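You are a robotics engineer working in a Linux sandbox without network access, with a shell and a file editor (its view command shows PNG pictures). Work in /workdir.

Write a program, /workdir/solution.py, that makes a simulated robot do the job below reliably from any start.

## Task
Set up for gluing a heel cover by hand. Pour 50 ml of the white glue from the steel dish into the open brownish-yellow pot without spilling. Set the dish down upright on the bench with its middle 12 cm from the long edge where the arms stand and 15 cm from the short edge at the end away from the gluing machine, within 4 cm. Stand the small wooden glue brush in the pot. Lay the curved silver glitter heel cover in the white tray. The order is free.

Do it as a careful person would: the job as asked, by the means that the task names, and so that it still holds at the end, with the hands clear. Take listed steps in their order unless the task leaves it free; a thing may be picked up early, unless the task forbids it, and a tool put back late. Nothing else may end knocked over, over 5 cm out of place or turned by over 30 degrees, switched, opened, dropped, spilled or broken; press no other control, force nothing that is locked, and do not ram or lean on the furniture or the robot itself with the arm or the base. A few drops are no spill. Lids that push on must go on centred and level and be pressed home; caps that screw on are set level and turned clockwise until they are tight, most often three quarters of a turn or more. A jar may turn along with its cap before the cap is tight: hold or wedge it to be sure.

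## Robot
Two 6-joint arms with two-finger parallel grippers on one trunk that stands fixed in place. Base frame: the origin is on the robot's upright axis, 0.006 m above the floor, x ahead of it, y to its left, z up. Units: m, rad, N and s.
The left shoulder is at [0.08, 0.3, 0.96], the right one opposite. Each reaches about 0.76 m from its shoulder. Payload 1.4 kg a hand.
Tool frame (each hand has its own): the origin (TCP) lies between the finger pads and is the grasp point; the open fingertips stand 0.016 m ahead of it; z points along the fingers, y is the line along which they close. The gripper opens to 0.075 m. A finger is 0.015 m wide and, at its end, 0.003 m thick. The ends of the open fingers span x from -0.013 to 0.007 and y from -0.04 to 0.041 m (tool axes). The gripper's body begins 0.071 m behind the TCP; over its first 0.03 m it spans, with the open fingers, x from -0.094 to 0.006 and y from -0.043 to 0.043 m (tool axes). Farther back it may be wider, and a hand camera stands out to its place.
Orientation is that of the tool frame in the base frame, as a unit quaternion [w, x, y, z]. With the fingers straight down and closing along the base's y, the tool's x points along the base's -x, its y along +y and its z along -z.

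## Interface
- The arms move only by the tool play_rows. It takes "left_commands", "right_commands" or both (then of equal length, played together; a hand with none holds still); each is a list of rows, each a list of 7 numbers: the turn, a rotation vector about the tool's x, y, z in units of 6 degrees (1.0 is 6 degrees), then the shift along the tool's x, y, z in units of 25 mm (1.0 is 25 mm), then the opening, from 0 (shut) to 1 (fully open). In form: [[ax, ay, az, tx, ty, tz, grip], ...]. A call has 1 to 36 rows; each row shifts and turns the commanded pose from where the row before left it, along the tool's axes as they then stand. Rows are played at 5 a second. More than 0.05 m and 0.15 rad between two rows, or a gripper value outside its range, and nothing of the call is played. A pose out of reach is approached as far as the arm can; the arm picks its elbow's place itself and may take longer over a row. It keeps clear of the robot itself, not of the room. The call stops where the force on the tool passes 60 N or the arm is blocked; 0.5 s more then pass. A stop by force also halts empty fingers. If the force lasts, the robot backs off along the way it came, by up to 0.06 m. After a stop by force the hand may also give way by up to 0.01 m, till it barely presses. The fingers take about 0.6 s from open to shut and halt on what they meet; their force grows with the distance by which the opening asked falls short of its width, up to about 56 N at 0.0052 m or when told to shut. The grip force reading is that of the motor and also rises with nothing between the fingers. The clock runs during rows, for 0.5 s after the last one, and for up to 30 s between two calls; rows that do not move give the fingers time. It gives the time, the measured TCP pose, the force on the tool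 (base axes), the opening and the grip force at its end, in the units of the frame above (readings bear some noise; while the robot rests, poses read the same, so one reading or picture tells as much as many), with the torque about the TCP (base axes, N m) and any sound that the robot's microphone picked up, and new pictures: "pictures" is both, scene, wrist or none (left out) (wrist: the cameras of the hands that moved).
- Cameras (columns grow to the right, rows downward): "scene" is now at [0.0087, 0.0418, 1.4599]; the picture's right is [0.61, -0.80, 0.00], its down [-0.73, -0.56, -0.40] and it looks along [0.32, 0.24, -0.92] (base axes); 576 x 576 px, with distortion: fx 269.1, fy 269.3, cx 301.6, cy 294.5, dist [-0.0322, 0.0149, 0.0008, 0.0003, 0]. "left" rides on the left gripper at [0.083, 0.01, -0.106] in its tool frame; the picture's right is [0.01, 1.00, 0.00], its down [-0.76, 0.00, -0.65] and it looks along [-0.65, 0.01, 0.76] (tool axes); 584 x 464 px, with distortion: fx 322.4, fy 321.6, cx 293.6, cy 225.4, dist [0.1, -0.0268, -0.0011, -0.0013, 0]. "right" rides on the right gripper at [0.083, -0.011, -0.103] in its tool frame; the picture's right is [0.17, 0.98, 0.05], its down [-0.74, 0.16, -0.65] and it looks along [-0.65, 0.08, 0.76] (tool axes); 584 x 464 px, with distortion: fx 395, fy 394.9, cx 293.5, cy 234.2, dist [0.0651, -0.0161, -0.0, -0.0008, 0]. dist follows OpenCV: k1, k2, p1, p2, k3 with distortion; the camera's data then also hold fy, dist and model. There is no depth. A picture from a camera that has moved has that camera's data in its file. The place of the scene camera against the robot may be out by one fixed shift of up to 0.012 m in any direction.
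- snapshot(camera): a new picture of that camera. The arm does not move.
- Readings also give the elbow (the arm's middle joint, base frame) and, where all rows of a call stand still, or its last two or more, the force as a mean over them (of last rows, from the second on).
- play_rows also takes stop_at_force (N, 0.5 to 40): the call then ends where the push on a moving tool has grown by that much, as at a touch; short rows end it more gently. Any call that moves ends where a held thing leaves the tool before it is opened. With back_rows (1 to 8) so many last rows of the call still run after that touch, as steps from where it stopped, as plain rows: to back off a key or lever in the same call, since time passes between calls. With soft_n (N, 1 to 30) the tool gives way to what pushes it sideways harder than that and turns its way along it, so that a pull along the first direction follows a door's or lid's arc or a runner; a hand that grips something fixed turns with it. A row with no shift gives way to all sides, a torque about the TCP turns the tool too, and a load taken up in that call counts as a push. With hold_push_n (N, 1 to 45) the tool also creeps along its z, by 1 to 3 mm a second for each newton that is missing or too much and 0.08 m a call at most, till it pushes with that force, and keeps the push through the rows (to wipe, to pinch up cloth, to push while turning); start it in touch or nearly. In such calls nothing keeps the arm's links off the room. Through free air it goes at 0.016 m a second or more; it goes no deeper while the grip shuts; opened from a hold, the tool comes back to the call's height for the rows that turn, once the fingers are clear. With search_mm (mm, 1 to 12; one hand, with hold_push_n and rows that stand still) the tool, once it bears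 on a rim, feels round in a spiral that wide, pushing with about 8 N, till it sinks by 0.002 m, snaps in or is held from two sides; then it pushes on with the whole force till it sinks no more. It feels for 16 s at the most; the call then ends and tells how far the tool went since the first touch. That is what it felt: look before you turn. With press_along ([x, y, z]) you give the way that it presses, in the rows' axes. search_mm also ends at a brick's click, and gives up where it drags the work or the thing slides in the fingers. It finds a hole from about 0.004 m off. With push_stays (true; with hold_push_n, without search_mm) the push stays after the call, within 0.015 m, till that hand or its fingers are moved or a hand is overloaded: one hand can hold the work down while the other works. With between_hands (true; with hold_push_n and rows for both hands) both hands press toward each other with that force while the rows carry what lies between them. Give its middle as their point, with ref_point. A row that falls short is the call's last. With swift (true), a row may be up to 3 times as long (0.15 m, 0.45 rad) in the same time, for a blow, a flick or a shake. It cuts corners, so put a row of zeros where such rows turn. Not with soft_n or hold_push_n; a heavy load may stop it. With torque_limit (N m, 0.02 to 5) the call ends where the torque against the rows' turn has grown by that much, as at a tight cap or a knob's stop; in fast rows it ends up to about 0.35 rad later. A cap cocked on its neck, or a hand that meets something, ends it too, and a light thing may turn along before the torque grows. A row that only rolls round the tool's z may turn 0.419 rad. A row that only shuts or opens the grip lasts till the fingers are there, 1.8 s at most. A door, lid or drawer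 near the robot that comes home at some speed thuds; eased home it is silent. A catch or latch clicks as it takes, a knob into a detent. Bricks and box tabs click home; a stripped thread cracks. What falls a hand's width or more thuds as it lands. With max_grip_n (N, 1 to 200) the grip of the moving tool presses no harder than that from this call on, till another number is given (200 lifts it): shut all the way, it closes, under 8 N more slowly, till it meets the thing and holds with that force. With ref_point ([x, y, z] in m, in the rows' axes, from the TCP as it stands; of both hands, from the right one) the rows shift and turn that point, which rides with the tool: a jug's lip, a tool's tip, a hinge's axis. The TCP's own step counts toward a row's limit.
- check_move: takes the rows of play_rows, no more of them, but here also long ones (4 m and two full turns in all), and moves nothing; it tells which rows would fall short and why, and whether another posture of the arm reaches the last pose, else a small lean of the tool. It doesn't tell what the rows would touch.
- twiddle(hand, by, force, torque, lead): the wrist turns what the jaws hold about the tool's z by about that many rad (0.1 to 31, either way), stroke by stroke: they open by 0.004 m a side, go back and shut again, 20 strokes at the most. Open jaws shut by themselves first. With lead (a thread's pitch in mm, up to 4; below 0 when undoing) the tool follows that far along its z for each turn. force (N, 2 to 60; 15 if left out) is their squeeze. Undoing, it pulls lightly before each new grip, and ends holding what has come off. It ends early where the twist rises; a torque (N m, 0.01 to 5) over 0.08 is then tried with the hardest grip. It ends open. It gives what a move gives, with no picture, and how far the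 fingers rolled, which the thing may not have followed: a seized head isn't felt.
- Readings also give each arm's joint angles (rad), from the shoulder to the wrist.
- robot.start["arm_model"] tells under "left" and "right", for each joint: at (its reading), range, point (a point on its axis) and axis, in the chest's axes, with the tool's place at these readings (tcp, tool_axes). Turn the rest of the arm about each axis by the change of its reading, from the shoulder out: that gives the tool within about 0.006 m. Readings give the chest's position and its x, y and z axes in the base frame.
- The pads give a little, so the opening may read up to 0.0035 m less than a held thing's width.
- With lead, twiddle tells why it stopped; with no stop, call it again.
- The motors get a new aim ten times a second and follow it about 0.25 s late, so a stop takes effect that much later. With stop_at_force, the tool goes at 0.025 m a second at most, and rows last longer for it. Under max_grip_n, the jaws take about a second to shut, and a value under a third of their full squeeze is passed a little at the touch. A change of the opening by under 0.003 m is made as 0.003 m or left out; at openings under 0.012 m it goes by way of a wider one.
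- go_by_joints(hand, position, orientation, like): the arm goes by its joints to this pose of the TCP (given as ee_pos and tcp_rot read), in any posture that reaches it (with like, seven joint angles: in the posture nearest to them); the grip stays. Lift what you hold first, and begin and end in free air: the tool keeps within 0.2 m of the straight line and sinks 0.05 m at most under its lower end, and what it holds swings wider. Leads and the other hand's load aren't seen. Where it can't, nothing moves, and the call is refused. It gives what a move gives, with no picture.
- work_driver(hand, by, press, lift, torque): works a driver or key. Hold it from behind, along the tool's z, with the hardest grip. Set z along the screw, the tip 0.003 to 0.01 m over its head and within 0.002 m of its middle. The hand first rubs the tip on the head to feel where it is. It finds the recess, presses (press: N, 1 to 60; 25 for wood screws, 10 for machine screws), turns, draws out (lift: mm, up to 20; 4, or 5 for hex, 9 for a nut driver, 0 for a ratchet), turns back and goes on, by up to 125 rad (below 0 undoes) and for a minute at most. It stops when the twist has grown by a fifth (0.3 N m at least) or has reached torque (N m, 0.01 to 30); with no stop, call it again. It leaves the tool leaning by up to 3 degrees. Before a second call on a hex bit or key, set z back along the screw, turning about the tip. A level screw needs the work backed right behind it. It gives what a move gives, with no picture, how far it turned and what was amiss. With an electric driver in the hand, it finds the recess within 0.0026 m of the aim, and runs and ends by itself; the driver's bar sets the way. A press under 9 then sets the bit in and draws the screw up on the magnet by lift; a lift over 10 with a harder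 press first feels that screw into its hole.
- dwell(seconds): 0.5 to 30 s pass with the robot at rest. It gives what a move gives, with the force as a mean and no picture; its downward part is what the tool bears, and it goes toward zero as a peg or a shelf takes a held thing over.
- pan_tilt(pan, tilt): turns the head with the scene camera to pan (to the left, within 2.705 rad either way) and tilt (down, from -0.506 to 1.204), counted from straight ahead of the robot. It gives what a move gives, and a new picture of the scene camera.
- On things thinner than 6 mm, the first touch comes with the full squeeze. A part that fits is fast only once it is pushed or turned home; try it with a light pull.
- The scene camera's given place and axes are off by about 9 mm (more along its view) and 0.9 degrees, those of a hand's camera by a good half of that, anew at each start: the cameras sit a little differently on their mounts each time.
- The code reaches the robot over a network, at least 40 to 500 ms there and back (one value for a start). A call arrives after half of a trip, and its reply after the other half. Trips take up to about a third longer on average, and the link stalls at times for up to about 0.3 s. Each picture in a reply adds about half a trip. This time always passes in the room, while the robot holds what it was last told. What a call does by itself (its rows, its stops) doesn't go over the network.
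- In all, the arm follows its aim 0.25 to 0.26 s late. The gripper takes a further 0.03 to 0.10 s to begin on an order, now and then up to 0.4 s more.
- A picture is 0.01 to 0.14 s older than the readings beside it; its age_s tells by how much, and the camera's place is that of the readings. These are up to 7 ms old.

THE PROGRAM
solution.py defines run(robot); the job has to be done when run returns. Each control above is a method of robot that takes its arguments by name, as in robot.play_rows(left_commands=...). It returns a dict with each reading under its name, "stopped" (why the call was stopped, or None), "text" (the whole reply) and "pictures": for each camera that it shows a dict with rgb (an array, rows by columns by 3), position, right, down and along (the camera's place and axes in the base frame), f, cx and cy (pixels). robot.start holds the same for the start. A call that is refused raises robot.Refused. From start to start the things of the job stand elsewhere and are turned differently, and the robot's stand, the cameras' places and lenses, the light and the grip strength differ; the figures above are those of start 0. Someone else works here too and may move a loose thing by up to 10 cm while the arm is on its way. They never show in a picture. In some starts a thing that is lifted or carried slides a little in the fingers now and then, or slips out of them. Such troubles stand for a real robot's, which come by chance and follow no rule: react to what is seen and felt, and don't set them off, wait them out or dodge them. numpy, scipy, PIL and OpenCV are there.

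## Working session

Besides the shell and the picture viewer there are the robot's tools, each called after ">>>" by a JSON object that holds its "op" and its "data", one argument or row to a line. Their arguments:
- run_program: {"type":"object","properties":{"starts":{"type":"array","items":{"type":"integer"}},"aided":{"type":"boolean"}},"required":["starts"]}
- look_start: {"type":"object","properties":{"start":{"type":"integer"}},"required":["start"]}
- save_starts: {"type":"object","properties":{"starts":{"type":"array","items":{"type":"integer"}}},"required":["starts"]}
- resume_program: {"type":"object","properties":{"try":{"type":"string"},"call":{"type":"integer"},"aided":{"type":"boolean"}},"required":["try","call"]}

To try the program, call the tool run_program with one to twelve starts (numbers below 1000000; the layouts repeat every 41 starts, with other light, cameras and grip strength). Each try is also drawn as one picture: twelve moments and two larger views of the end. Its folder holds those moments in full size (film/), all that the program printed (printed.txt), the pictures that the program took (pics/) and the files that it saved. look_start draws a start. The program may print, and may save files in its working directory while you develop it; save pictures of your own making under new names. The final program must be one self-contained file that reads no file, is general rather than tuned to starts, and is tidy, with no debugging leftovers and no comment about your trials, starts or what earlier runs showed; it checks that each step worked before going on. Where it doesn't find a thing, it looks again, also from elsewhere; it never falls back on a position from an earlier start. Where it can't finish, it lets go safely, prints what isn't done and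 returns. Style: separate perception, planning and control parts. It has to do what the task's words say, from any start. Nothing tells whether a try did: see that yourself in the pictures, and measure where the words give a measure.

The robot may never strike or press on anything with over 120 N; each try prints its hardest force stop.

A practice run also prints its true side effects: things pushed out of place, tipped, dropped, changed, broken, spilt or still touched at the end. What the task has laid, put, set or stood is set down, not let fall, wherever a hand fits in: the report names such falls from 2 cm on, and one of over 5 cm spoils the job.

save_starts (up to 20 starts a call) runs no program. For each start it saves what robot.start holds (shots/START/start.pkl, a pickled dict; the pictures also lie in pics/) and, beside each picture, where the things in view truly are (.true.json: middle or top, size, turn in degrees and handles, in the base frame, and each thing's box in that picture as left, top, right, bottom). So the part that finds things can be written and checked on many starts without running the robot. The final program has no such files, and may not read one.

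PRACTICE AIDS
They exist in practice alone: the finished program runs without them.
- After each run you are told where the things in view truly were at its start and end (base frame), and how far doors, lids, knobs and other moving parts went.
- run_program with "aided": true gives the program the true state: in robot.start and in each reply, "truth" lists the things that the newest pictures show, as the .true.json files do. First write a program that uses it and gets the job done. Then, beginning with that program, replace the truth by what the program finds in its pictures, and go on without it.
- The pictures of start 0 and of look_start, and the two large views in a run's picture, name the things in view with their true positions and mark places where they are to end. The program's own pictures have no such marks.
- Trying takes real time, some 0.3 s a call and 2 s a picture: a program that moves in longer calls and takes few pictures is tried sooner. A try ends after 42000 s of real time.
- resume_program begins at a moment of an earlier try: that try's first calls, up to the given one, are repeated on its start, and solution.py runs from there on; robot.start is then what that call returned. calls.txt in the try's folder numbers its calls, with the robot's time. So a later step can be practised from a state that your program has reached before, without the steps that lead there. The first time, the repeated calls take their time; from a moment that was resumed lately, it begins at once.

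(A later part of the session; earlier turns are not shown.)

```bash
cd /workdir && cat src/80_scene.py; cat dev/trace.py dev/shim.py dev/dump.py dev/lib.py dev/show.py dev/zoom.py
```

```text
# =============================================================================
# The job
# =============================================================================
THINGS = (DISH, POT, COVER, BRUSH, TRAY)
HEAD_TURNS = [(-0.2, 1.0), (-0.55, 0.9), (0.2, 1.1)]     # pan and tilt
# How large each thing is, and from how far a hand's camera looks at it.
LOOKS = {DISH: (0.06, 0.21), POT: (0.065, 0.24), COVER: (0.08, 0.27), BRUSH: (0.065, 0.25), TRAY: (0.09, 0.34)}


class Workplace:
    """Keeps what is known of the bench and its things, and looks to keep it true."""

    def __init__(self, robot):
        self.link = Link(robot)
        self.hand, self.other = Arm(self.link, "right"), Arm(self.link, "left")
        self.bench = None
        self.places = {}                    # a Vessel or a Pose for each thing that is on the bench
        self.head_shift = np.zeros(3)       # brings the head camera into line with the hand's

    def partner(self, arm):
        return self.other if arm is self.hand else self.hand

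    def room(self, arm, *without, partner_at=None):
        """What an arm has to keep clear of, with its partner where it is or at the given poses."""
        still = self.partner(arm)
        balls = np.vstack([still.model.balls(pose, still.opening) for pose in partner_at or [still.pose]])
        return Room(self.bench, {t: place for t, place in self.places.items() if t not in without}, balls)

    def rest(self, arm):
        if arm.goal.gap(plan_rest(arm.model))[0] > 0.03:
            arm.travel(self.room(arm), plan_rest(arm.model))

    def head_view(self, pan, tilt):
        view = View(self.link.call("pan_tilt", pan=pan, tilt=tilt)["pictures"]["scene"])
        view.hide(box_corners(TRUNK))
        view.hide_balls(np.vstack([self.hand.balls, self.other.balls]))
        view.pose = view.pose.shifted(self.head_shift)
        return view

    def find(self, view, thing, anywhere=False):
        """Where a view shows a thing, or None."""
        known = None if anywhere else self.places.get(thing)
        if isinstance(thing, Pattern):
            found = find_flat(view, self.bench, thing, known)
            return found and found.pose
        close = known and (VesselFinder(view).find_filled if thing is DISH else VesselFinder(view).find)(known)
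        return close if close and close.support > 0.65 else find_vessel(view, self.bench, thing, known and known.p)

    def note(self, view, thing, place):
        """Keep a place; a vessel stands upright, and on the bench if its size tells its distance badly."""
        if isinstance(place, Vessel):
            place = place.but(axis=UP)
            if np.linalg.norm(place.centre - view.pose.p) > 0.45:
                place.centre = view.at_height(place.centre, self.bench.z + place.height)
        self.places[thing] = place

    def sight(self, arm, thing):
        """Look for a thing from where a hand is, and return the view if it is there.

        A vessel also serves as a plumb line for the arm.
        """
        view = arm.look()
        place = self.find(view, thing)
        if place is None:
            return None
        if isinstance(place, Vessel):
            if angle_between(place.axis, UP) > radians(12):
                return None
            place = place.carried(view.pose.inverse())
            arm.model.learn_upright(arm.pose, view.pose.R @ place.axis)
            view.pose = arm.model.camera(arm.pose)
            place = place.carried(view.pose)
        self.note(view, thing, place)
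        return view

    def face(self, arm, target, radius, distance):
        if not arm.holds:
            arm.grip = FULL_OPENING
        arm.travel(self.room(arm), plan_look(arm.model, self.room(arm), target, radius, distance))

    def inspect(self, arm, thing, distance=None):
        """Measure a thing's place with a hand's camera, and return the view."""
        radius, usual = LOOKS[thing]
        for _ in range(3):
            if thing not in self.places:
                self.survey([thing])
            expected = self.places[thing].p
            self.face(arm, expected, radius, distance or usual)
            view = self.sight(arm, thing)
            if view and apart(expected, self.places[thing].p) < 0.15 * (distance or usual):
                return view
            if view is None:
                self.face(arm, expected, radius + 0.06, 0.42)
                if not self.sight(arm, thing):
                    self.survey([thing])
        raise Trouble(f"the {thing.name} can't be made out from close by")

    def survey(self, things):
        """Find things with the head camera, or else with the hands' cameras along the bench."""
        self.rest(self.other)
        self.rest(self.hand)
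        missing = list(things)
        for view in self.overviews():
            for thing in list(missing):
                place = self.find(view, thing, anywhere=True)
                if place is not None:
                    self.note(view, thing, place)
                    missing.remove(thing)
            if not missing:
                return
        raise Trouble(f"the {missing[0].name} is not to be found")

    def overviews(self):
        for pan, tilt in HEAD_TURNS:
            view = self.head_view(pan, tilt)
            self.bench = self.bench or find_bench(view)
            if self.bench:
                yield view
        if self.bench is None:
            raise Trouble("the bench is not to be found")
        for arm, along in ((self.other, (-0.75, -0.9)), (self.hand, (-0.5, -0.25))):
            for x in along:
                self.face(arm, self.bench.frame.to_world([x, 0.11, 0]), 0.12, 0.42)
                yield arm.look()
            self.rest(arm)

    def calibrate(self):
        """Measure the workplace's size, and the head camera's error, by two looks at the dish."""
        hand, rough, sights = self.hand, self.places[DISH], []
        for distance in (0.42, 0.21):
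            view = self.inspect(hand, DISH, distance)
            sights.append((hand.read_pose, self.places[DISH].centre - view.pose.p))
        far, near = (hand.model.camera(hand.model.as_true(pose)).p for pose, _ in sights)
        apparent = sights[0][1] - sights[1][1]
        size = np.clip((near - far) @ apparent / (apparent @ apparent), 0.94, 1.06)
        scale = self.bench.scale * (1 + size) / 2
        dish = self.places.pop(DISH).rescaled(scale, near)
        shift = dish.foot - rough.foot
        self.head_shift = shift if np.linalg.norm(shift) < 0.05 else shift * UP
        self.bench = Bench(self.bench.frame.shifted(self.head_shift), scale)
        self.places = {thing: place.shifted(self.head_shift) for thing, place in self.places.items()}
        self.places.update({DISH: dish, POT: self.places[POT].but(scale=scale)})

    def home_in(self, arm, thing, goal, *stages):
        """Near a goal at a thing by stages, looking at each, and return the goal as corrected."""
        for stage in stages:
            for _ in range(4):
                arm.follow(stage(goal))
                arm.settle(0.003)
                before = self.places[thing]
                if not self.sight(arm, thing) or apart(before.p, self.places[thing].p) > 0.02:
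                    raise Moved(f"the {thing.name} is not where it was")
                now = self.places[thing]
                goal = now @ before.inverse() @ goal if isinstance(now, Pose) else goal.shifted(now.p - before.p)
                if goal.gap(arm.pose)[1] > 0.35:
                    raise Moved(f"the {thing.name} has turned")
                if np.linalg.norm(now.p - before.p) < 0.005:
                    break
        return goal

    def watch_pot(self, stance, *coming):
        """Have the other hand watch the pot, clear of the coming poses, and bring it into line with what is known."""
        other, known = self.other, self.places[POT]
        other.grip = FULL_OPENING
        room = self.room(other, partner_at=[self.hand.pose, *coming])
        other.travel(self.room(other), plan_watch(other.model, room, known, stance))
        view = self.sight(other, POT)
        if not view or apart(known.p, self.places[POT].p) > 0.025:
            raise Moved("the pot is not where it was")
        other.model.offset = other.model.offset + known.p - self.places[POT].p
        self.places[POT] = known

    def check_pot(self, *hulls):
        """A view from the watching hand, in which the pot has to stand where it stood."""
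        view, known = self.other.look(), self.places[POT]
        view.hide_balls(self.hand.balls)
        clear = copy.copy(view)
        clear.hidden = view.hidden.copy()
        for hull in hulls:
            clear.hide(hull)
        if VesselFinder(clear).displacement(known) > 0.007:
            self.note(view, POT, find_vessel(view, self.bench, POT, known.p) or known)
            raise Moved("the pot is not where it was")
        return view



# ---- dev trace ----
def mm(v): return (np.asarray(v) * 1000).round(1)
TRUE = {'dish': 'steel glue dish', 'pot': 'yellow glue pot', 'heel cover': 'long glitter heel cover', 'brush': 'glue brush', 'tray': 'white work tray'}
G = {}
OUT = __import__('io').StringIO()
def say(*a):
    for f in [OUT] + [None] * (a[0] in ('RECOVER', 'poured', 'dumped', 'scale')): print(f"[{len(G['r'].log)-1:3d} {G['r'].last['clock']:6.1f}]", *a, file=f)
def hook(cls, name, after=None, before=None):
    f = getattr(cls, name) if isinstance(cls, type) else globals()[name]
    def g(*a, **k):
        if before: before(*a, **k)
        t = time.process_time()
        try: o = f(*a, **k)
        except Trouble as e:
            if not getattr(e, 'said', 0): e.said = 1; say('!!', name, type(e).__name__, e)
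            raise
        G['dt'] = time.process_time() - t
        if after:
            try: after(o, *a, **k)
            except Exception as e: print('hook', name, repr(e))
        return o
    if isinstance(cls, type): setattr(cls, name, g)
    else: globals()[name] = g
def vs(v): return f"sup {getattr(v,'support',0):.2f}" + (f" lev {v.level*1000:.1f} ml {v.content():.1f} shore {getattr(v,'shore',0):.2f}" if v.level else '')
def a_note(o, w, view, thing, place):
    p = w.places[thing]; t = G['r'].T.get(TRUE[thing.name]); c = p.p - UP * (p.height / 2 if isinstance(p, Vessel) else .015 if thing is TRAY else 0)
    say('note', thing.name, c.round(3), 'd', round(np.linalg.norm(view.pose.p - p.p), 2), vs(p) if isinstance(p, Vessel) else f"yaw {np.degrees(bearing(p.R[:,0])):.0f} {G.get('flat')}", 'err', t and mm(c - t['centre']), G.pop('droop', ''))
def a_flat(o, *a, **k): G['flat'] = o and f'size {o.size:.3f} score {o.score:.2f}'
def st(tag):
    def f(o, h, *a, **k): say(tag, o, h.side, 'lag', mm(h.pose.p - h.goal.p), 'z', mm(h.pose.p[2] - G['w'].bench.z), 'Fz', h.reading('ft_force')[2], 'M', round(h.pose.R[:, 0] @ h.reading('moment'), 2), 'g', mm(h.opening), h.reading('finger_force'))
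    return f
def plain(x): return dict(x.__dict__, shape=x.shape.name) if isinstance(x, Vessel) else tuple(x) if x is not None else None
def a_view(v, *a, **k):
    w = G['w']; s = G.get('step')
    G['r'].log[-1][1].update(pose=tuple(v.pose), hidden=np.packbits(v.hidden > 0), bench=w.bench and (tuple(w.bench.frame), w.bench.scale), places={t.name: plain(p) for t, p in w.places.items()},
        tools={h.side: tuple(h.pose) for h in (w.hand, w.other)}, balls=w.hand.balls, in_hand=plain(getattr(s, 'in_hand', None)), T=dict(G['r'].T))
def b_do(s): G['step'] = s; G['r'].tag = type(s).__name__; say('=====', s.words)
hook(Workplace, '__init__', before=lambda w, r: G.update(w=w)); hook(Workplace, 'note', a_note); hook(None, 'find_flat', a_flat)
hook(Workplace, 'calibrate', lambda o, w: say('scale', round(w.bench.scale, 4), 'true', G['r'].T and round(G['r'].T['bench back strip']['size'][0] / 1.32, 4), 'head', mm(w.head_shift), 'cam', mm(w.hand.camera_shifts).tolist(), 'goal', w.bench.goal))
hook(Workplace, 'sight', lambda o, w, arm, t: o or say('not seen', t.name))
hook(Workplace, 'watch_pot', lambda o, w: say('watch offset', mm(w.other.model.offset), 'cam', mm(w.other.camera_shifts).tolist()))
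hook(Workplace, 'home_in'); hook(Workplace, 'check_pot'); hook(Arm, 'play'); hook(Arm, 'follow')
hook(ArmModel, 'learn_upright', lambda o, m, *a: G.update(droop=np.degrees(m.droop[:2]).round(1)))
hook(VesselFinder, 'displacement', lambda o, *a: o > .003 and say('pot displaced', mm(o)))
hook(Arm, 'look', a_view); hook(Workplace, 'head_view', a_view)
for n in ('touch_down', 'press_evenly', 'set_grip'): hook(Arm, n, st(n))
hook(DishStep, 'measure_hold', lambda o, s, *a: say('hold', mm(s.in_hand.centre), 'axis', s.arm.pose.R @ s.in_hand.axis, vs(s.in_hand)))
for n in ('plan_cover', 'plan_brush', 'plan_dish'): hook(None, n, lambda o, *a, n=n: say(n, o and (round(float(o[0]), 2), round(np.degrees(angle_between(o[1].R[:, 2], -UP))), bool(getattr(o, 'stopover', 0))), f"{G['dt']:.1f}s"))
def subclasses(c): return [x for s in c.__subclasses__() for x in [s] + subclasses(s)]
for c in subclasses(Step):
    if 'do' in c.__dict__: hook(c, 'do', before=b_do)
def a_rec(s):
    e = __import__('sys').exc_info()[1]; say('RECOVER', repr(e))
    if not isinstance(e, Trouble): traceback.print_exc(file=__import__('sys').stdout)
hook(Step, 'recover', before=a_rec)
hook(None, 'cover_share', lambda o, *a: say('cover share', round(o, 2)))
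hook(PourGlue, 'aim', lambda o, s: say('aim off', mm(s.pot.p - s.work.places[POT].p), 'tilt', np.degrees([s.tilt, angle_between(s.arm.pose.R @ s.in_hand.axis, UP), angle_between(o.axis, UP) if o else 0]).round(1), 'lag', mm(s.arm.pose.p - s.arm.goal.p), o and vs(o)))
hook(None, 'changed_share', lambda o, *a: say('changed', round(o, 3)))
hook(PourGlue, 'meter', lambda o, s, *a: say('poured', round(s.poured, 1)))
job = run
def extra(w): pass
def run(robot):
    r = G['r'] = Proxy(robot)
    try: job(r); r.tag = 'extra'; extra(G['w'])
    except Exception: traceback.print_exc(file=__import__('sys').stdout)
    finally: r.save(); open('trace.txt', 'w').write(OUT.getvalue())

# ---- dev shim ----
import pickle, time, traceback
np.set_printoptions(precision=4, suppress=True, linewidth=170)
class Proxy:
    def __init__(s, robot):
        s._r = robot; s.start = robot.start; s.Refused = robot.Refused; s.log = [('start', dict(robot.start))]; s.T = {}; s.tag = ''
        s.last = dict(robot.start); s.note(robot.start); s.t0 = time.time(); s.extra = {}
    def note(s, o):
        for x in o.get('truth') or []: s.T[x['name']] = x
    def __getattr__(s, name):
        f = getattr(s._r, name)
        def g(**k):
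            t = time.time(); o = f(**k); d = dict(o); s.note(o)
            if 'left_ee_pos' in o: s.last = {a: b for a, b in o.items() if a not in ('pictures', 'truth', 'text')}
            d.update(last=s.last, args=k, control=name, wall=(t - s.t0, time.time() - t),
                     stack='/'.join(f.name for f in traceback.extract_stack()[-7:-1]))
            for a, b in s.extra.items(): d[a] = b()
            s.log.append((s.tag, d)); return o
        return g
    def save(s): pickle.dump(s.log, open('log.pkl', 'wb')); print('wall', round(time.time() - s.t0), 'clock', s.last['clock'], 'calls', len(s.log))

# ---- dev: more pictures, then empty the pot so that the report tells how much was in it ----
hook(Workplace, 'check_pot', before=lambda w, *a: isinstance(G['step'], StandBrush) and w.hand.look())
def dump_pot(w):
    arm = w.hand; m = arm.model
    w.inspect(arm, POT); pot = w.places[POT].but(level=0.03); room = w.room(arm, POT, BRUSH)
    b = G['r'].T.get('glue brush'); away = np.array(b['centre']) - G['r'].T['yellow glue pot']['centre']
    opts = []
    for side, pitch, flip in itertools.product(np.arange(12) * math.pi / 6, (0.5, 0.7), (0, math.pi)):
        g = wall_grasp(pot, side, pitch, flip).raised(-0.008)
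        if reaches(m, g, backed_off(g, 0.08), g.raised(0.12)) and min(room.clearance(m.balls(backed_off(g, by), WALL_OPENING)) for by in (0, 0.04)) > 0.005:
            ih = pot.carried(g.inverse()); a0 = m.kinematics.angles(m.as_read(g.raised(0.12))); best = None
            for dp, dr in itertools.product(np.arange(0, 1.3, 0.2), np.arange(-3.2, 3.3, 0.2)):
                a = a0 + [0, 0, 0, -dp, 0, dr]
                if (a > m.kinematics.low + .1).all() and (a < m.kinematics.high - .1).all():
                    t = m.kinematics.tool(a); best = cheapest([best, (max((t.R @ ih.axis)[2], -0.8) + .05 * dp, t)])
            if best: opts.append((best[0] + .3 * heading(side) @ unit(away * FLAT), g, best[1]))
    c, g, t = cheapest(opts); say('dump', c)
    arm.grip = WALL_OPENING; arm.travel(w.room(arm, BRUSH), backed_off(g, 0.08)); arm.settle(); arm.follow(g, speed=.05); arm.settle(); arm.set_grip(0.0, 0.01)
    arm.follow(g.raised(0.12)); arm.travel(room, m.as_true(t)); w.link.call('dwell', seconds=5); say('dumped', mm(arm.opening)); arm.look()
def extra(w): dump_pot(w)
import glob,pickle,json,sys,time
import numpy as np
np.set_printoptions(precision=4, suppress=True, linewidth=170)
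for f in sorted(glob.glob('/workdir/src/[0-9]*.py')): exec(compile(open(f).read(),f,'exec'))
from mont import mont
def toolpose(o,h):
    l=o.get('last',o); q=l[h+'_tcp_rot']
    return Pose(np.array(l[h+'_ee_pos']),Rotation.from_quat([*q[1:],q[0]]).as_matrix())
def truth(s): return {t['name']:t for t in json.load(open(f'/workdir/shots/{s%41}/pics/000_scene.true.json'))['things']}
def load(r): return pickle.load(open(glob.glob(f'/workdir/runs/{r}')[0]+'/log.pkl','rb'))
def draw(view,vs,up=None,k=2,crop=None):
    im=cv2.resize(view.rgb[...,::-1],None,fx=k,fy=k,interpolation=cv2.INTER_CUBIC); P=[]
    for v in vs:
        if v is None: continue
        e=v.edges(view.pose.p); px,n=v.trace(view,e,up); P.append(px)
        for p,kk in zip(px[::2],e[::2,0]): cv2.circle(im,tuple(((p+.5)*k-.5).round().astype(int)),1,[(0,255,0),(255,0,0),(0,0,255)][int(kk)],-1)
    if crop and P:
        P=np.vstack(P); c=(P.min(0)+P.max(0))/2*k; w=int(np.ptp(P,axis=0).max()*k*1.2); im=cv2.resize(cv2.getRectSubPix(im,(w,w),tuple(map(float,c.round()))),(crop,crop),interpolation=cv2.INTER_AREA)
    elif crop: im=cv2.resize(im,(crop,crop),interpolation=cv2.INTER_AREA)
    return im
def true_bench(s):
    b=truth(s)['bench back strip']; u=-heading(radians(b['yaw']))
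    return Bench(Pose(np.array(b['top'])+u*b['size'][0]*(.5+.05/1.32)-np.cross(UP,u)*(b['size'][1]/2+.017),np.c_[u,np.cross(UP,u),UP]),b['size'][0]/1.32)
def poly(im,view,P,col,k=2):
    cv2.polylines(im,[((view.project(P)+.5)*k-.5).round().astype(np.int32)],False,col,1)
def outl(im,view,pat,pose,s,col=(0,255,0),k=2): poly(im,view,pose.to_world(np.c_[np.array(pat.outline)*s,np.zeros(len(pat.outline))]),col,k)
def true_places(s,T=None):
    T=T or truth(s); b=true_bench(s); P={}
    for sh,nm in ((DISH,'steel glue dish'),(POT,'yellow glue pot')): P[sh]=Vessel(sh,b.scale,np.r_[T[nm]['centre'][:2],b.z+sh.height*b.scale],level=.022 if sh is DISH else None)
    for pat,nm in ((BRUSH,'glue brush'),(TRAY,'white work tray')): P[pat]=Pose(np.r_[T[nm]['centre'][:2],b.z+pat.height*b.scale],turn_z(radians(T[nm]['yaw'])))
    c=T['long glitter heel cover']; oc=np.array(c['own_corners']); P[COVER]=Pose(np.r_[c['centre'][:2],b.z+.001],turn_z(bearing(oc[2]-oc[1])))
    return b,P
def ves(d):
    v=Vessel(DISH if d['shape']=='dish' else POT,d['scale'],d['centre'],d['axis'],d['level']); return v
def logview(o):
    c,p=next(iter(o['pictures'].items())); v=View(p); v.pose=Pose(*o['pose']); v.hidden=np.unpackbits(o['hidden']).reshape(v.hidden.shape)*np.uint8(255); v.cam=c
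    if c=='left': v.hide_balls(o['balls'])
    return v
def mm(v): return (np.asarray(v)*1000).round(1)
import sys,pickle,re
from mont import mont
L=pickle.load(open(sys.argv[1]+'/log.pkl','rb'))
ims=[];lab=[]
for i,(t,o) in enumerate(L):
    for c,p in (o.get('pictures') or {}).items():
        s=f'{i}:{t}:{c}'
        if re.search(sys.argv[2],s): ims.append(p['rgb'][...,::-1]);lab.append(s)
print(lab)
mont(ims,sys.argv[5] if len(sys.argv)>5 else '/workdir/tmp/a.png',int(sys.argv[3]),float(sys.argv[4]),lab)
from lib import *
# zoom.py RUN thing halfwidth(m) cols size idx...
L=load(sys.argv[1]); ims=[];lab=[]
for i in map(int,sys.argv[6:]):
    o=L[i][1]; c,p=next(iter(o['pictures'].items())); v=View(p); v.pose=Pose(*o['pose'])
    P=o['places'][sys.argv[2]]; P=P['centre'] if isinstance(P,dict) else P[0]
    w=int(2*float(sys.argv[3])/np.linalg.norm(P-v.pose.p)*v.lens[0,0]); n=int(sys.argv[5])
    im=cv2.getRectSubPix(v.rgb[...,::-1].copy(),(w,w),tuple(map(float,v.project(P).round())))
    im=(255*(im/255.)**.75).astype(np.uint8)
    ims.append(cv2.resize(im,(n,n),interpolation=cv2.INTER_CUBIC)); lab.append(f'{i} {c}')
mont(ims,'/workdir/tmp/a.png',int(sys.argv[4]),1,lab)
```

```bash
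cd /workdir && cat src/90_job.py
```

```text
def required(plan, what):
    if plan is None:
        raise Trouble(f"no way to {what}")
    return plan


class Step:
    """A part of the job.  `do` begins by looking, so that it can be tried again after any mishap."""

    words = ""
    tries = 4

    def __init__(self, work):
        self.work, self.arm = work, work.hand

    def do(self):
        raise NotImplementedError

    def put_back(self):
        raise NotImplementedError

    def attempt(self):
        """Do the step, and return what kept it from being done, if anything did."""
        for _ in range(self.tries):
            try:
                return self.do()
            except Exception as error:      # whatever went wrong, the hand has to be freed safely
                trouble = error
                self.recover()
            if self.arm.holds:
                break
        return trouble

    def recover(self):
        """Put down what the hand still holds, and take it clear."""
        for _ in range(2):
            with suppress(Trouble):
                if self.arm.holds:
                    self.put_back()
                self.arm.load = NO_LOAD
                self.withdraw()

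    def withdraw(self):
        arm = self.arm
        rise = self.work.bench.z + 0.12 - arm.goal.p[2]
        if rise > 0.01:
            arm.follow(lifted(arm.model, self.work.room(arm, BRUSH), arm.goal, rise) or arm.goal.raised(0.03))


class LayCover(Step):
    words = "laying the heel cover in the tray"

    def do(self):
        work = self.work
        arm = self.arm = self.choose_arm()
        if self.lies_in_tray():
            return
        work.inspect(arm, COVER)
        plan = required(self.plan(arm), "take the cover to the tray")
        self.pick_up(plan)
        self.let_down(*self.bring_over_tray(plan))
        if not self.lies_in_tray():
            raise Trouble("the cover doesn't show in the tray")

    def plan(self, arm):
        work = self.work
        room = work.room(arm, partner_at=[plan_rest(work.partner(arm).model)])
        return plan_cover(arm.model, room, work.places[COVER], work.places[TRAY])

    def choose_arm(self):
        work = self.work
        plans = {arm: self.plan(arm) for arm in (work.hand, work.other)}
        best = cheapest([plan and (plan.cost + 0.3 * (arm is not self.arm), arm) for arm, plan in plans.items()])
        arm = best[1] if best else self.arm
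        if arm is work.other and not arm.model.offset.any():
            work.inspect(work.hand, POT)
            work.rest(work.hand)
            work.watch_pot(WATCH_CLOSE)
        work.rest(work.partner(arm))
        return arm

    def lies_in_tray(self):
        view = self.work.inspect(self.arm, TRAY)
        return cover_share(view, self.work.places[TRAY], self.work.bench.scale) > 0.1

    def pick_up(self, plan):
        work, arm = self.work, self.arm
        arm.grip = FOLD_OPENING
        arm.travel(work.room(arm), plan.grasp.raised(0.045))
        grasp = work.home_in(arm, COVER, plan.grasp, lambda pose: pose.raised(0.025))
        self.origin = grasp, lifted(arm.model, work.room(arm), plan.grasp, FOLD_LIFT)
        arm.touch_down(grasp, 0.02)
        arm.press_evenly(FOLD_PRESS)
        arm.set_grip(0.0, step=0.01)
        arm.follow(grasp.raised(0.02), self.origin[1], speed=0.08)
        if not arm.holds:
            raise Trouble("the cover slides away under the fingers")
        arm.load = FOLD_LOAD

    def bring_over_tray(self, plan):
        """Hold the cover over the tray; return the pose for letting go and one clear above it."""
        work, arm = self.work, self.arm
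        confirmed = False
        for _ in range(4):
            tray, room = work.places[TRAY], work.room(arm)
            release = required(plan_laying(arm.model, room, tray, plan.flip, plan.pitch), "reach into the tray")[1]
            above = lifted(arm.model, room, release, FOLD_LIFT)
            arm.travel(room, above)
            try:
                return work.home_in(arm, TRAY, release, lambda pose: pose.shifted(0.7 * (above.p - release.p))), above
            except Moved:
                if confirmed:       # the cover merely hides too much of it
                    work.places[TRAY] = tray
                    return release, above
            arm.follow(above)
            work.inspect(arm, TRAY)
            confirmed = apart(tray.p, work.places[TRAY].p) < 0.015
        raise Trouble("the tray keeps moving")

    def let_down(self, release, above):
        arm = self.arm
        if not arm.holds:
            raise Trouble("the cover has slipped out of the fingers")
        arm.touch_down(release, 0.012)
        arm.follow(arm.goal.raised(0.004))
        arm.set_grip(FOLD_OPENING + 0.004, step=0.022)
        arm.load = NO_LOAD
        arm.follow(above, speed=0.08)

    def put_back(self):
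        self.withdraw()
        self.arm.travel(self.work.room(self.arm), self.origin[1])
        self.let_down(*self.origin)


class DishStep(Step):
    """What the steps with the dish have in common."""

    def room(self):
        return self.work.room(self.arm, DISH)

    def pick_up(self, plan_use):
        work, arm = self.work, self.arm
        grasp = required(plan_dish(arm.model, self.room(), work.places[DISH], plan_use), "handle the dish")[1]
        arm.grip = WALL_OPENING
        arm.travel(work.room(arm), backed_off(grasp, 0.07))
        grasp = work.home_in(arm, DISH, grasp, lambda pose: backed_off(pose, 0.055), lambda pose: backed_off(pose, 0.03))
        arm.follow(grasp, speed=0.04)
        arm.settle(0.0015)
        self.in_hand = work.places[DISH].carried(arm.pose.inverse())
        arm.set_grip(0.0, step=0.007)
        arm.follow(grasp.raised(0.03), speed=0.04)
        self.measure_hold()

    def measure_hold(self):
        """See how the dish sits in the fingers."""
        arm = self.arm
        if not arm.holds:
            raise Trouble("the dish is not in the hand")
        dish = VesselFinder(arm.look()).find_filled(self.in_hand.carried(arm.pose), 0.02, UP)
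        if dish and dish.support > 0.7:
            self.in_hand = dish.carried(arm.pose.inverse())

    def carry(self, end):
        path = level_carry(self.arm.model, self.room(), self.in_hand, self.arm.goal, end)
        self.arm.trim = np.zeros(3)
        self.arm.follow(path[0], path[1:], end, speed=0.07, spin=0.35)

    def set_down(self, spot):
        work, arm = self.work, self.arm

        def release():
            return required(plan_set_down(arm.model, self.room(), self.in_hand, arm.goal, spot), "set the dish down")[1]

        self.carry(release().raised(0.03))
        self.measure_hold()
        arm.touch_down(release(), 0.02)
        work.places[DISH] = self.in_hand.carried(arm.pose).but(axis=UP)
        arm.set_grip(WALL_OPENING, step=0.01)
        arm.follow(backed_off(arm.pose, 0.045), speed=0.05)
        self.withdraw()

    def put_back(self):
        try:
            self.set_down(self.work.bench.goal)
        except Trouble:
            if self.arm.holds:
                self.set_down(self.work.places[DISH].foot)


class PourGlue(DishStep):
    """The dish is its own measure: its tilt sets how much stays in it, its level tells how much has left."""

    words = "pouring 50 ml of glue into the pot"
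    poured = 0.0

    def do(self):
        work, arm = self.work, self.arm
        if self.poured < POUR_ML - POUR_SHORT:
            work.rest(work.other)
            work.inspect(arm, POT)
            work.inspect(arm, DISH)
            total = work.places[DISH].content() + self.poured
            self.pour_from(work.places[DISH], total - POUR_ML)
            work.rest(work.other)
            work.inspect(arm, DISH)
            self.poured = (self.poured + total - work.places[DISH].content()) / 2
        if not -POUR_SHORT <= self.poured - POUR_ML <= 2 * POUR_SHORT:
            raise Trouble(f"about {self.poured:.0f} ml are in the pot")

    def pour_from(self, dish, keep):
        """Take up the dish, pour till so many ml are left in it, and set it down."""
        work, arm = self.work, self.arm
        work.watch_pot(WATCH_CLOSE)
        eye, most = work.other.model.camera(work.other.pose).p, tilt_keeping(dish, keep - 5)
        self.pot, self.tilt, self.lag = work.places[POT], 0.0, 0.0

        def plan(in_hand):
            return plan_pour(arm.model, self.room(), in_hand, self.pot, most, eye)

        self.pick_up(plan)
        self.pour = required(plan(self.in_hand), "pour from the dish")
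        self.carry(pour_pose(self.in_hand, self.pour, self.pot, 0.0))
        arm.settle()
        self.measure_hold()
        try:
            self.meter(dish, keep)
        except Trouble:
            if arm.holds:
                self.tip(0.0, spin=0.4, wait=1.0)
            raise
        self.set_down(work.bench.goal)

    def meter(self, dish, keep):
        full, start = self.aim(), self.poured
        for _ in range(3):
            missing = POUR_ML - self.poured
            self.tip(tilt_keeping(dish, keep + missing + 25), spin=0.15)
            self.arm.settle()
            self.aim()
            for spare in [ml for ml in (32, 18, 7) if ml < missing - 5] + [0]:
                self.tip(tilt_keeping(dish, keep + spare) + self.lag, spin=0.06, wait=1.0 if spare else 4.0)
                self.poured = POUR_ML - spare
                self.aim()
            self.tip(0.0, spin=0.3, wait=2.0)
            left = self.aim()
            if not (full and left):
                return
            self.in_hand = self.in_hand.but(level=left.level)
            self.poured = (POUR_ML + 2 * (start + full.content() - left.content())) / 3
            if self.poured > POUR_ML - 0.7 * POUR_SHORT:
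                return
            keep -= POUR_ML - self.poured

    def tip(self, tilt, spin, wait=0.0):
        tilts, self.tilt = np.linspace(self.tilt, tilt, 10)[1:], tilt
        self.arm.follow([pour_pose(self.in_hand, self.pour, self.pot, angle) for angle in tilts],
                        speed=0.04, spin=spin, wait=wait)

    def aim(self):
        """See the dish and the pot in one picture and aim off by the arm's error; return the dish as seen."""
        dish = self.in_hand.carried(self.arm.pose)
        finder = VesselFinder(self.work.check_pot(dish.hull(0.006)))
        seen = finder.find(dish.but(level=None), 0.02) if self.tilt else finder.find_filled(dish, 0.02)
        if seen and (seen.support < 0.75 or np.linalg.norm(seen.p - dish.p) > 0.03):
            seen = None
        if seen:
            self.pot = self.work.places[POT].shifted(dish.p - seen.p)
        self.lag = np.clip(self.tilt - angle_between(dish.axis + (seen or dish).axis, UP), -0.08, 0.08)
        return seen


class PlaceDish(DishStep):
    words = "setting the dish down by the bench's corner"

    def do(self):
        self.work.rest(self.work.other)
        if not self.stands_at_goal():
            self.pick_up(lambda in_hand: (0.0,))
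            self.set_down(self.work.bench.goal)
            if not self.stands_at_goal():
                raise Trouble("the dish stands too far from its place")

    def stands_at_goal(self):
        self.work.inspect(self.arm, DISH)
        return apart(self.work.places[DISH].p, self.work.bench.goal) < 0.03


class StandBrush(Step):
    words = "standing the brush in the pot"

    def do(self):
        work = self.work
        work.rest(work.other)
        before = self.look_into_pot()
        self.fetch()
        self.stand()
        work.rest(work.other)
        if changed_share(before, self.look_into_pot()) < 0.02:
            del work.places[BRUSH]
            raise Trouble("the brush doesn't show in the pot")

    def look_into_pot(self):
        return VesselFinder(self.work.inspect(self.arm, POT)).opening(self.work.places[POT])

    def fetch(self):
        work, arm = self.work, self.arm
        for _ in range(3):
            work.inspect(arm, BRUSH)
            plan = required(plan_brush(arm.model, work.room(arm, BRUSH), work.places[BRUSH], work.places[POT]),
                            "take the brush to the pot")
            self.pick_up(plan.grasp)
            if plan.stopover is None:
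                return
            self.lay_down(plan.stopover)
        raise Trouble("no hold on the brush lets it be stood up")

    def pick_up(self, planned):
        work, arm = self.work, self.arm
        arm.grip = BRUSH_OPENING
        arm.travel(work.room(arm), planned.raised(0.04))
        arm.touch_down(work.home_in(arm, BRUSH, planned, lambda pose: pose.raised(0.025)), 0.012)
        self.origin, self.in_hand = arm.pose, arm.pose.inverse() @ work.places[BRUSH]
        arm.set_grip(0.0, step=0.013)
        if not 0.003 < arm.opening < 0.014:
            arm.set_grip(BRUSH_OPENING)
            raise Trouble("the fingers missed the brush")
        del work.places[BRUSH]
        arm.load = brush_load(self.in_hand, work.bench.scale)
        arm.follow(lifted(arm.model, work.room(arm), planned, BRUSH_LIFT), speed=0.08)

    def lay_down(self, release):
        work, arm = self.work, self.arm
        arm.travel(work.room(arm), release.raised(0.04))
        arm.touch_down(release, 0.016)
        work.places[BRUSH], arm.load = arm.pose @ self.in_hand, NO_LOAD
        arm.set_grip(BRUSH_OPENING, step=0.013)
        self.withdraw()

    def stand(self):
        work, arm = self.work, self.arm
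        pot = work.places[POT]
        release = required(plan_standing(arm.model, work.room(arm), pot, self.in_hand), "stand the brush up")[1]
        above = release.raised(pot.height + BRUSH_OVER_RIM)
        work.watch_pot(WATCH_AFAR, release, above)
        arm.travel(work.room(arm), above)
        arm.follow(release.raised(pot.height + 0.008))
        arm.settle()
        work.check_pot()
        arm.touch_down(release, 0.004)
        work.check_pot()
        if not arm.holds:
            raise Trouble("the brush has slipped out of the fingers")
        arm.set_grip(BRUSH_OPENING, step=0.009)
        arm.load = NO_LOAD
        arm.follow(release.shifted(UP * 0.025 - release.R[:, 2] * 0.04), speed=0.06)
        work.places[BRUSH] = release @ self.in_hand

    def put_back(self):
        arm, pot = self.arm, self.work.places[POT]
        rise = pot.centre[2] + BRUSH_LENGTH - arm.goal.p[2]
        if rise > 0 and apart(arm.goal.p, pot.p) < 0.06:
            arm.follow(arm.goal.raised(rise), speed=0.05)
        self.lay_down(self.origin)


def run(robot):
    work = Workplace(robot)
    try:
        work.survey(THINGS)
        work.calibrate()
    except Trouble as trouble:
        print(f"Nothing is done: {trouble}.")
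        return
    for step in (LayCover(work), PourGlue(work), PlaceDish(work), StandBrush(work)):
        trouble = "a hand is not free" if work.hand.holds or work.other.holds else step.attempt()
        print(f"Not done: {step.words}: {trouble}." if trouble else f"Done: {step.words}.")
    for arm in (work.other, work.hand):
        with suppress(Trouble):
            if not arm.holds:
                work.rest(arm)
```

```bash
cd /workdir && cut -c1-190 runs/014_start3/trace.txt | head -120; ls runs/014_start3
```

```text
[  3    6.4] note dish [ 0.716 -0.184  0.779] d 0.97 sup 0.98 lev 24.1 ml 74.7 shore 0.49 err [3.9 5.4 0.5] 
[  3    6.4] note pot [ 0.612 -0.083  0.801] d 0.86 sup 0.96 err [-1.2  4.6  0.8] 
[  3    6.4] note heel cover [ 0.483 -0.042  0.759] d 0.84 yaw -107 size 1.018 score 0.83 err [11.  -1.3  0.8] 
[  3    6.4] note brush [ 0.531 -0.186  0.763] d 0.88 yaw 106 size 1.009 score 0.66 err [5.6 3.4 0.9] 
[  3    6.4] note tray [0.312 0.056 0.773] d 0.74 yaw -46 size 1.021 score 0.82 err [ 3.5 -2.2  1.1] 
[  5   15.3] note dish [ 0.7   -0.172  0.801] d 0.4 sup 1.00 lev 24.5 ml 72.4 shore 0.74 err [-11.6  17.3  23.1] [-3.7 -2.5]
[  7   18.5] note dish [ 0.706 -0.176  0.799] d 0.23 sup 0.94 lev 24.0 ml 75.1 shore 0.82 err [-6.  13.  21.2] [-3.3 -1.9]
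[  7   18.5] scale 1.019 true 1.0205 head [-9.2  7.6 18.6] cam [[-0.5, -9.4, -3.6]] goal [ 0.7898 -0.2862  0.7764]
[  7   18.5] ===== laying the heel cover in the tray
[  7   18.5] plan_cover (0.15, 0, False) 0.0s
[  7   18.5] plan_cover (0.51, 19, False) 0.0s
[  9   23.7] note tray [0.291 0.085 0.792] d 0.35 yaw -44 size 0.987 score 0.85 err [-18.  27.  20.] 
[  9   23.7] cover share 0.0
[ 11   26.6] note heel cover [ 0.476 -0.021  0.777] d 0.28 yaw -104 size 0.990 score 0.84 err [ 3.6 19.8 19.4] 
[ 11   26.6] plan_cover (0.26, 10, False) 0.0s
[ 16   34.0] note heel cover [ 0.473 -0.027  0.777] d 0.16 yaw -106 size 0.933 score 0.83 err [ 1.2 13.8 19.4] 
[ 21   39.3] note heel cover [ 0.473 -0.028  0.777] d 0.16 yaw -105 size 0.935 score 0.82 err [ 1.2 13.  19.4] 
[ 24   44.2] touch_down True right lag [0.5 1.  2.2] z 19.9 Fz 0.0 M -0.01 g 60.0 0.1
[ 29   50.6] press_evenly None right lag [ 3.3  3.3 13.2] z 4.9 Fz 3.3 M -0.06 g 60.0 0.1
[ 36   58.5] set_grip None right lag [ 4.   4.9 12.6] z 4.3 Fz 2.0 M -0.05 g 0.0 44.8
[ 37   61.4] !! do Trouble the cover slides away under the fingers
[ 37   61.4] RECOVER Trouble('the cover slides away under the fingers')
[ 37   61.4] ===== laying the heel cover in the tray
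[ 37   61.4] plan_cover (0.26, 10, False) 0.0s
[ 37   61.4] plan_cover (0.51, 19, False) 0.0s
[ 39   65.4] note tray [0.291 0.087 0.792] d 0.34 yaw -44 size 0.979 score 0.85 err [-17.7  29.1  20. ] 
[ 39   65.4] cover share 0.0
[ 41   68.2] note heel cover [ 0.469 -0.045  0.777] d 0.27 yaw -98 size 0.953 score 0.84 err [ 5.  25.4 19.4] 
[ 41   68.2] plan_cover (0.26, 10, False) 0.0s
[ 46   75.8] note heel cover [ 0.465 -0.057  0.777] d 0.16 yaw -102 size 0.927 score 0.82 err [ 1.2 13.  19.4] 
[ 50   80.1] note heel cover [ 0.465 -0.058  0.777] d 0.16 yaw -102 size 0.936 score 0.83 err [ 1.3 12.  19.4] 
[ 54   86.2] touch_down True right lag [-0.3  0.8  2.4] z 22.8 Fz 0.4 M -0.1 g 60.0 0.0
[ 58   91.4] press_evenly None right lag [ 3.2  2.8 10. ] z 4.4 Fz 3.4 M -0.08 g 60.0 0.0
[ 65   99.0] set_grip None right lag [4.  3.8 9.2] z 3.6 Fz 1.6 M 0.01 g 0.0 44.1
[ 66  102.0] !! do Trouble the cover slides away under the fingers
[ 66  102.0] RECOVER Trouble('the cover slides away under the fingers')
[ 66  102.0] ===== laying the heel cover in the tray
[ 66  102.0] plan_cover (0.18, 0, False) 0.0s
[ 66  102.0] plan_cover (0.51, 19, False) 0.0s
[ 68  105.9] note tray [0.292 0.087 0.792] d 0.34 yaw -44 size 0.976 score 0.84 err [-17.1  29.4  20. ] 
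[ 68  105.9] cover share 0.0
[ 70  109.3] note heel cover [ 0.464 -0.079  0.777] d 0.27 yaw -94 size 0.953 score 0.81 err [ 8.2 21.2 19.4] 
[ 70  109.3] plan_cover (0.26, 10, False) 0.0s
[ 74  114.7] note heel cover [ 0.458 -0.089  0.777] d 0.16 yaw -97 size 0.925 score 0.82 err [ 1.9 11.3 19.4] 
[ 77  117.8] note heel cover [ 0.458 -0.09   0.777] d 0.16 yaw -97 size 0.929 score 0.81 err [ 1.8 10.1 19.4] 
[ 83  126.0] touch_down True right lag [2.4 0.2 2.2] z 20.4 Fz -0.1 M -0.04 g 59.4 0.1
[ 92  137.0] press_evenly None right lag [ 5.4  2.1 10.8] z 3.0 Fz 4.7 M -0.04 g 59.4 0.0
[ 99  159.2] set_grip None right lag [ 8.1  4.2 10.1] z 2.3 Fz 4.3 M 0.02 g 0.3 0.6
[100  162.1] !! do Trouble the cover slides away under the fingers
[100  162.1] RECOVER Trouble('the cover slides away under the fingers')
[100  162.1] ===== laying the heel cover in the tray
[100  162.1] plan_cover (0.06, 0, False) 0.0s
[100  162.1] plan_cover (0.97, 29, False) 0.0s
[102  165.9] note tray [0.291 0.087 0.792] d 0.34 yaw -44 size 0.977 score 0.84 err [-17.8  28.7  20. ] 
[102  165.9] cover share 0.0
[104  169.6] note heel cover [ 0.46  -0.107  0.777] d 0.27 yaw -96 size 0.970 score 0.83 err [ 7.7 18.4 20.4] 
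[104  169.6] plan_cover (0.12, 0, False) 0.0s
[108  174.9] note heel cover [ 0.456 -0.114  0.777] d 0.16 yaw -96 size 0.915 score 0.81 err [ 3.8 11.2 20.4] 
[112  179.1] note heel cover [ 0.455 -0.115  0.777] d 0.17 yaw -97 size 0.923 score 0.80 err [ 2.8 10.  20.4] 
[116  185.2] touch_down True right lag [ 2.2 -0.8  3. ] z 22.3 Fz 0.2 M 0.02 g 59.7 0.2
[120  190.4] press_evenly None right lag [ 2.4 -0.3  7.4] z 0.7 Fz 1.4 M -0.03 g 59.7 0.0
[127  198.0] set_grip None right lag [ 1.4 -0.6  6.1] z -0.6 Fz 0.5 M 0.0 g 0.0 39.6
[128  201.0] !! do Trouble the cover slides away under the fingers
[128  201.0] RECOVER Trouble('the cover slides away under the fingers')
[128  201.0] ===== pouring 50 ml of glue into the pot
[130  204.9] note pot [ 0.611 -0.069  0.821] d 0.24 sup 0.86 err [-2.3 19.1 20.6] [-1.7 -0.6]
[132  212.2] note dish [ 0.72  -0.193  0.789] d 0.23 sup 0.69 lev 23.5 ml 80.3 shore 0.59 err [ 8.1 -4.1 10.6] [-1.8 -3.5]
[134  218.6] note pot [ 0.613 -0.073  0.815] d 0.37 sup 0.90 err [ 0.  15.4 15.1] [-1.8 -4.7]
[134  218.6] plan_dish (2.86, 51, False) 1.4s
[138  226.3] note dish [ 0.705 -0.187  0.793] d 0.17 sup 0.98 lev 23.7 ml 79.1 shore 0.33 err [-6.9  2.3 14.6] [-3.8 -3.5]
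[141  229.7] note dish [ 0.704 -0.184  0.794] d 0.18 sup 0.97 lev 23.6 ml 79.5 shore 0.29 err [-7.6  5.1 16.2] [-3.8 -3.3]
[145  234.7] not seen dish
[145  234.7] !! home_in Moved the dish is not where it was
[145  234.7] RECOVER Moved('the dish is not where it was')
[146  241.2] ===== pouring 50 ml of glue into the pot
[149  250.7] note pot [ 0.611 -0.07   0.821] d 0.25 sup 0.90 err [-1.8 18.4 21.2] [-1.6 -0.9]
[151  258.1] note dish [ 0.708 -0.188  0.788] d 0.22 sup 0.96 lev 24.2 ml 76.0 shore 0.82 err [-4.2  0.9 10.3] [-3.2 -7.3]
[153  264.4] note pot [ 0.611 -0.071  0.821] d 0.36 sup 0.80 err [-1.8 16.8 20.8] [-1.7 -4. ]
[153  264.4] plan_dish (2.27, 42, False) 2.4s
[157  272.7] note dish [ 0.704 -0.182  0.792] d 0.18 sup 0.94 lev 23.4 ml 80.4 shore 0.38 err [-7.7  7.3 13.6] [-3.9 -2.8]
[159  275.2] note dish [ 0.704 -0.181  0.791] d 0.19 sup 0.95 lev 23.5 ml 79.8 shore 0.39 err [-7.5  8.1 13.1] [-3.5 -2.7]
[161  277.7] note dish [ 0.705 -0.182  0.791] d 0.17 sup 0.94 lev 23.6 ml 79.5 shore 0.33 err [-6.7  7.4 12.7] [-3.4 -2.9]
[170  289.4] set_grip None right lag [-0.9 -0.1 -1.9] z 27.2 Fz 0.5 M 0.14 g 3.5 58.6
[172  291.2] hold [-1.2 52.1  7.4] axis [0.0648 0.0114 0.9978] sup 0.94 lev 23.6 ml 79.5 shore 0.33
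[174  296.4] !! play Trouble the right arm stopped: stopped in row 8 (right hand): the held thing left the tool; the commanded pose is now the measured one
[174  296.4] RECOVER Trouble('the right arm stopped: stopped in row 8 (right hand): the held thing left the tool; the commanded pose is now the measured one')
[174  296.4] ===== pouring 50 ml of glue into the pot
[177  306.2] note pot [ 0.612 -0.071  0.821] d 0.25 sup 0.88 err [-1.2 17.2 21.1] [-1.1 -0.7]
[179  313.4] note dish [ 0.657 -0.219  0.788] d 0.21 sup 0.94 lev 25.6 ml 67.8 shore 0.72 err [-2.2  1.9 10.2] [-4.2 -7.8]
[181  321.9] note dish [ 0.656 -0.207  0.792] d 0.21 sup 0.91 lev 25.0 ml 71.1 shore 0.81 err [-2.9 14.1 14.4] [-2.9 -2.5]
[183  326.9] note pot [ 0.61  -0.077  0.813] d 0.37 sup 0.85 err [-3.5 11.4 13.3] [-0.9  0.4]
[183  326.9] plan_dish (2.15, 51, False) 2.8s
[187  336.5] note dish [ 0.655 -0.221  0.79 ] d 0.18 sup 0.89 lev 24.6 ml 73.7 shore 0.31 err [-4.3  0.1 12.5] [-3.7 -5.2]
[192  342.5] note dish [ 0.654 -0.224  0.792] d 0.18 sup 0.88 lev 24.7 ml 72.7 shore 0.25 err [-4.7 -3.3 13.7] [-3.8 -5.4]
[196  347.2] not seen dish
[196  347.2] !! home_in Moved the dish is not where it was
[196  347.2] RECOVER Moved('the dish is not where it was')
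[197  355.1] ===== pouring 50 ml of glue into the pot
[200  362.8] note pot [ 0.611 -0.072  0.822] d 0.25 sup 0.88 err [-1.8 16.  21.7] [-1.7 -0.7]
[202  365.2] note dish [ 0.658 -0.209  0.791] d 0.22 sup 0.93 lev 25.2 ml 70.0 shore 0.98 err [-1.4 12.  13.1] [-2.5 -2.8]
[204  370.1] note pot [ 0.614 -0.074  0.822] d 0.37 sup 0.90 err [ 0.5 14.5 22.1] [-0.2  0.7]
[204  370.1] plan_dish (2.09, 51, False) 2.7s
[208  379.2] not seen dish
[208  379.2] !! home_in Moved the dish is not where it was
[208  379.2] RECOVER Moved('the dish is not where it was')
[209  388.0] ===== setting the dish down by the bench's corner
[212  395.2] note dish [ 0.658 -0.206  0.793] d 0.22 sup 0.94 lev 25.1 ml 70.4 shore 0.99 err [-1.5 14.8 15.1] [-2.6 -2.9]
[212  395.2] plan_dish (1.29, 51, False) 1.4s
[216  403.1] note dish [ 0.659 -0.216  0.794] d 0.17 sup 0.90 lev 24.7 ml 72.8 shore 0.33 err [-0.   5.2 15.6] [-3.7 -5.1]
[218  405.9] note dish [ 0.658 -0.217  0.794] d 0.17 sup 0.86 lev 24.7 ml 73.0 shore 0.33 err [-0.6  4.4 16.1] [-3.7 -5.3]
[220  408.6] note dish [ 0.658 -0.217  0.793] d 0.16 sup 0.93 lev 24.7 ml 72.9 shore 0.23 err [-0.5  4.  15.5] [-3.6 -5.1]
[229  420.7] set_grip None right lag [1.8 0.4 0.7] z 30.7 Fz 0.9 M 0.13 g 5.2 57.7
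[231  422.5] hold [  0.5 -49.6   8.1] axis [0.051  0.0092 0.9987] sup 0.93 lev 24.7 ml 72.9 shore 0.23
[233  427.9] !! play Trouble the right arm stopped: stopped in row 8 (right hand): the held thing left the tool; the commanded pose is now the measured one
[233  427.9] RECOVER Trouble('the right arm stopped: stopped in row 8 (right hand): the held thing left the tool; the commanded pose is now the measured one')
[233  427.9] ===== setting the dish down by the bench's corner
[235  430.6] note dish [ 0.61  -0.193  0.794] d 0.2 sup 0.92 lev 26.5 ml 62.6 shore 0.75 err [-2.4 11.  16.3] [-2.3 -2.7]
[237  435.4] note dish [ 0.612 -0.189  0.791] d 0.22 sup 0.88 lev 26.4 ml 63.1 shore 0.86 err [ 0.3 14.6 13.1] [-2.5 -2.9]
[237  435.4] plan_dish (1.29, 51, False) 1.4s
[240  441.8] note dish [ 0.611 -0.198  0.794] d 0.17 sup 0.93 lev 25.4 ml 68.6 shore 0.33 err [-1.1  5.9 15.8] [-3.8 -4.8]
calls.txt
film
film.png
log.pkl
pics
printed.txt
solution.py
trace.txt
```

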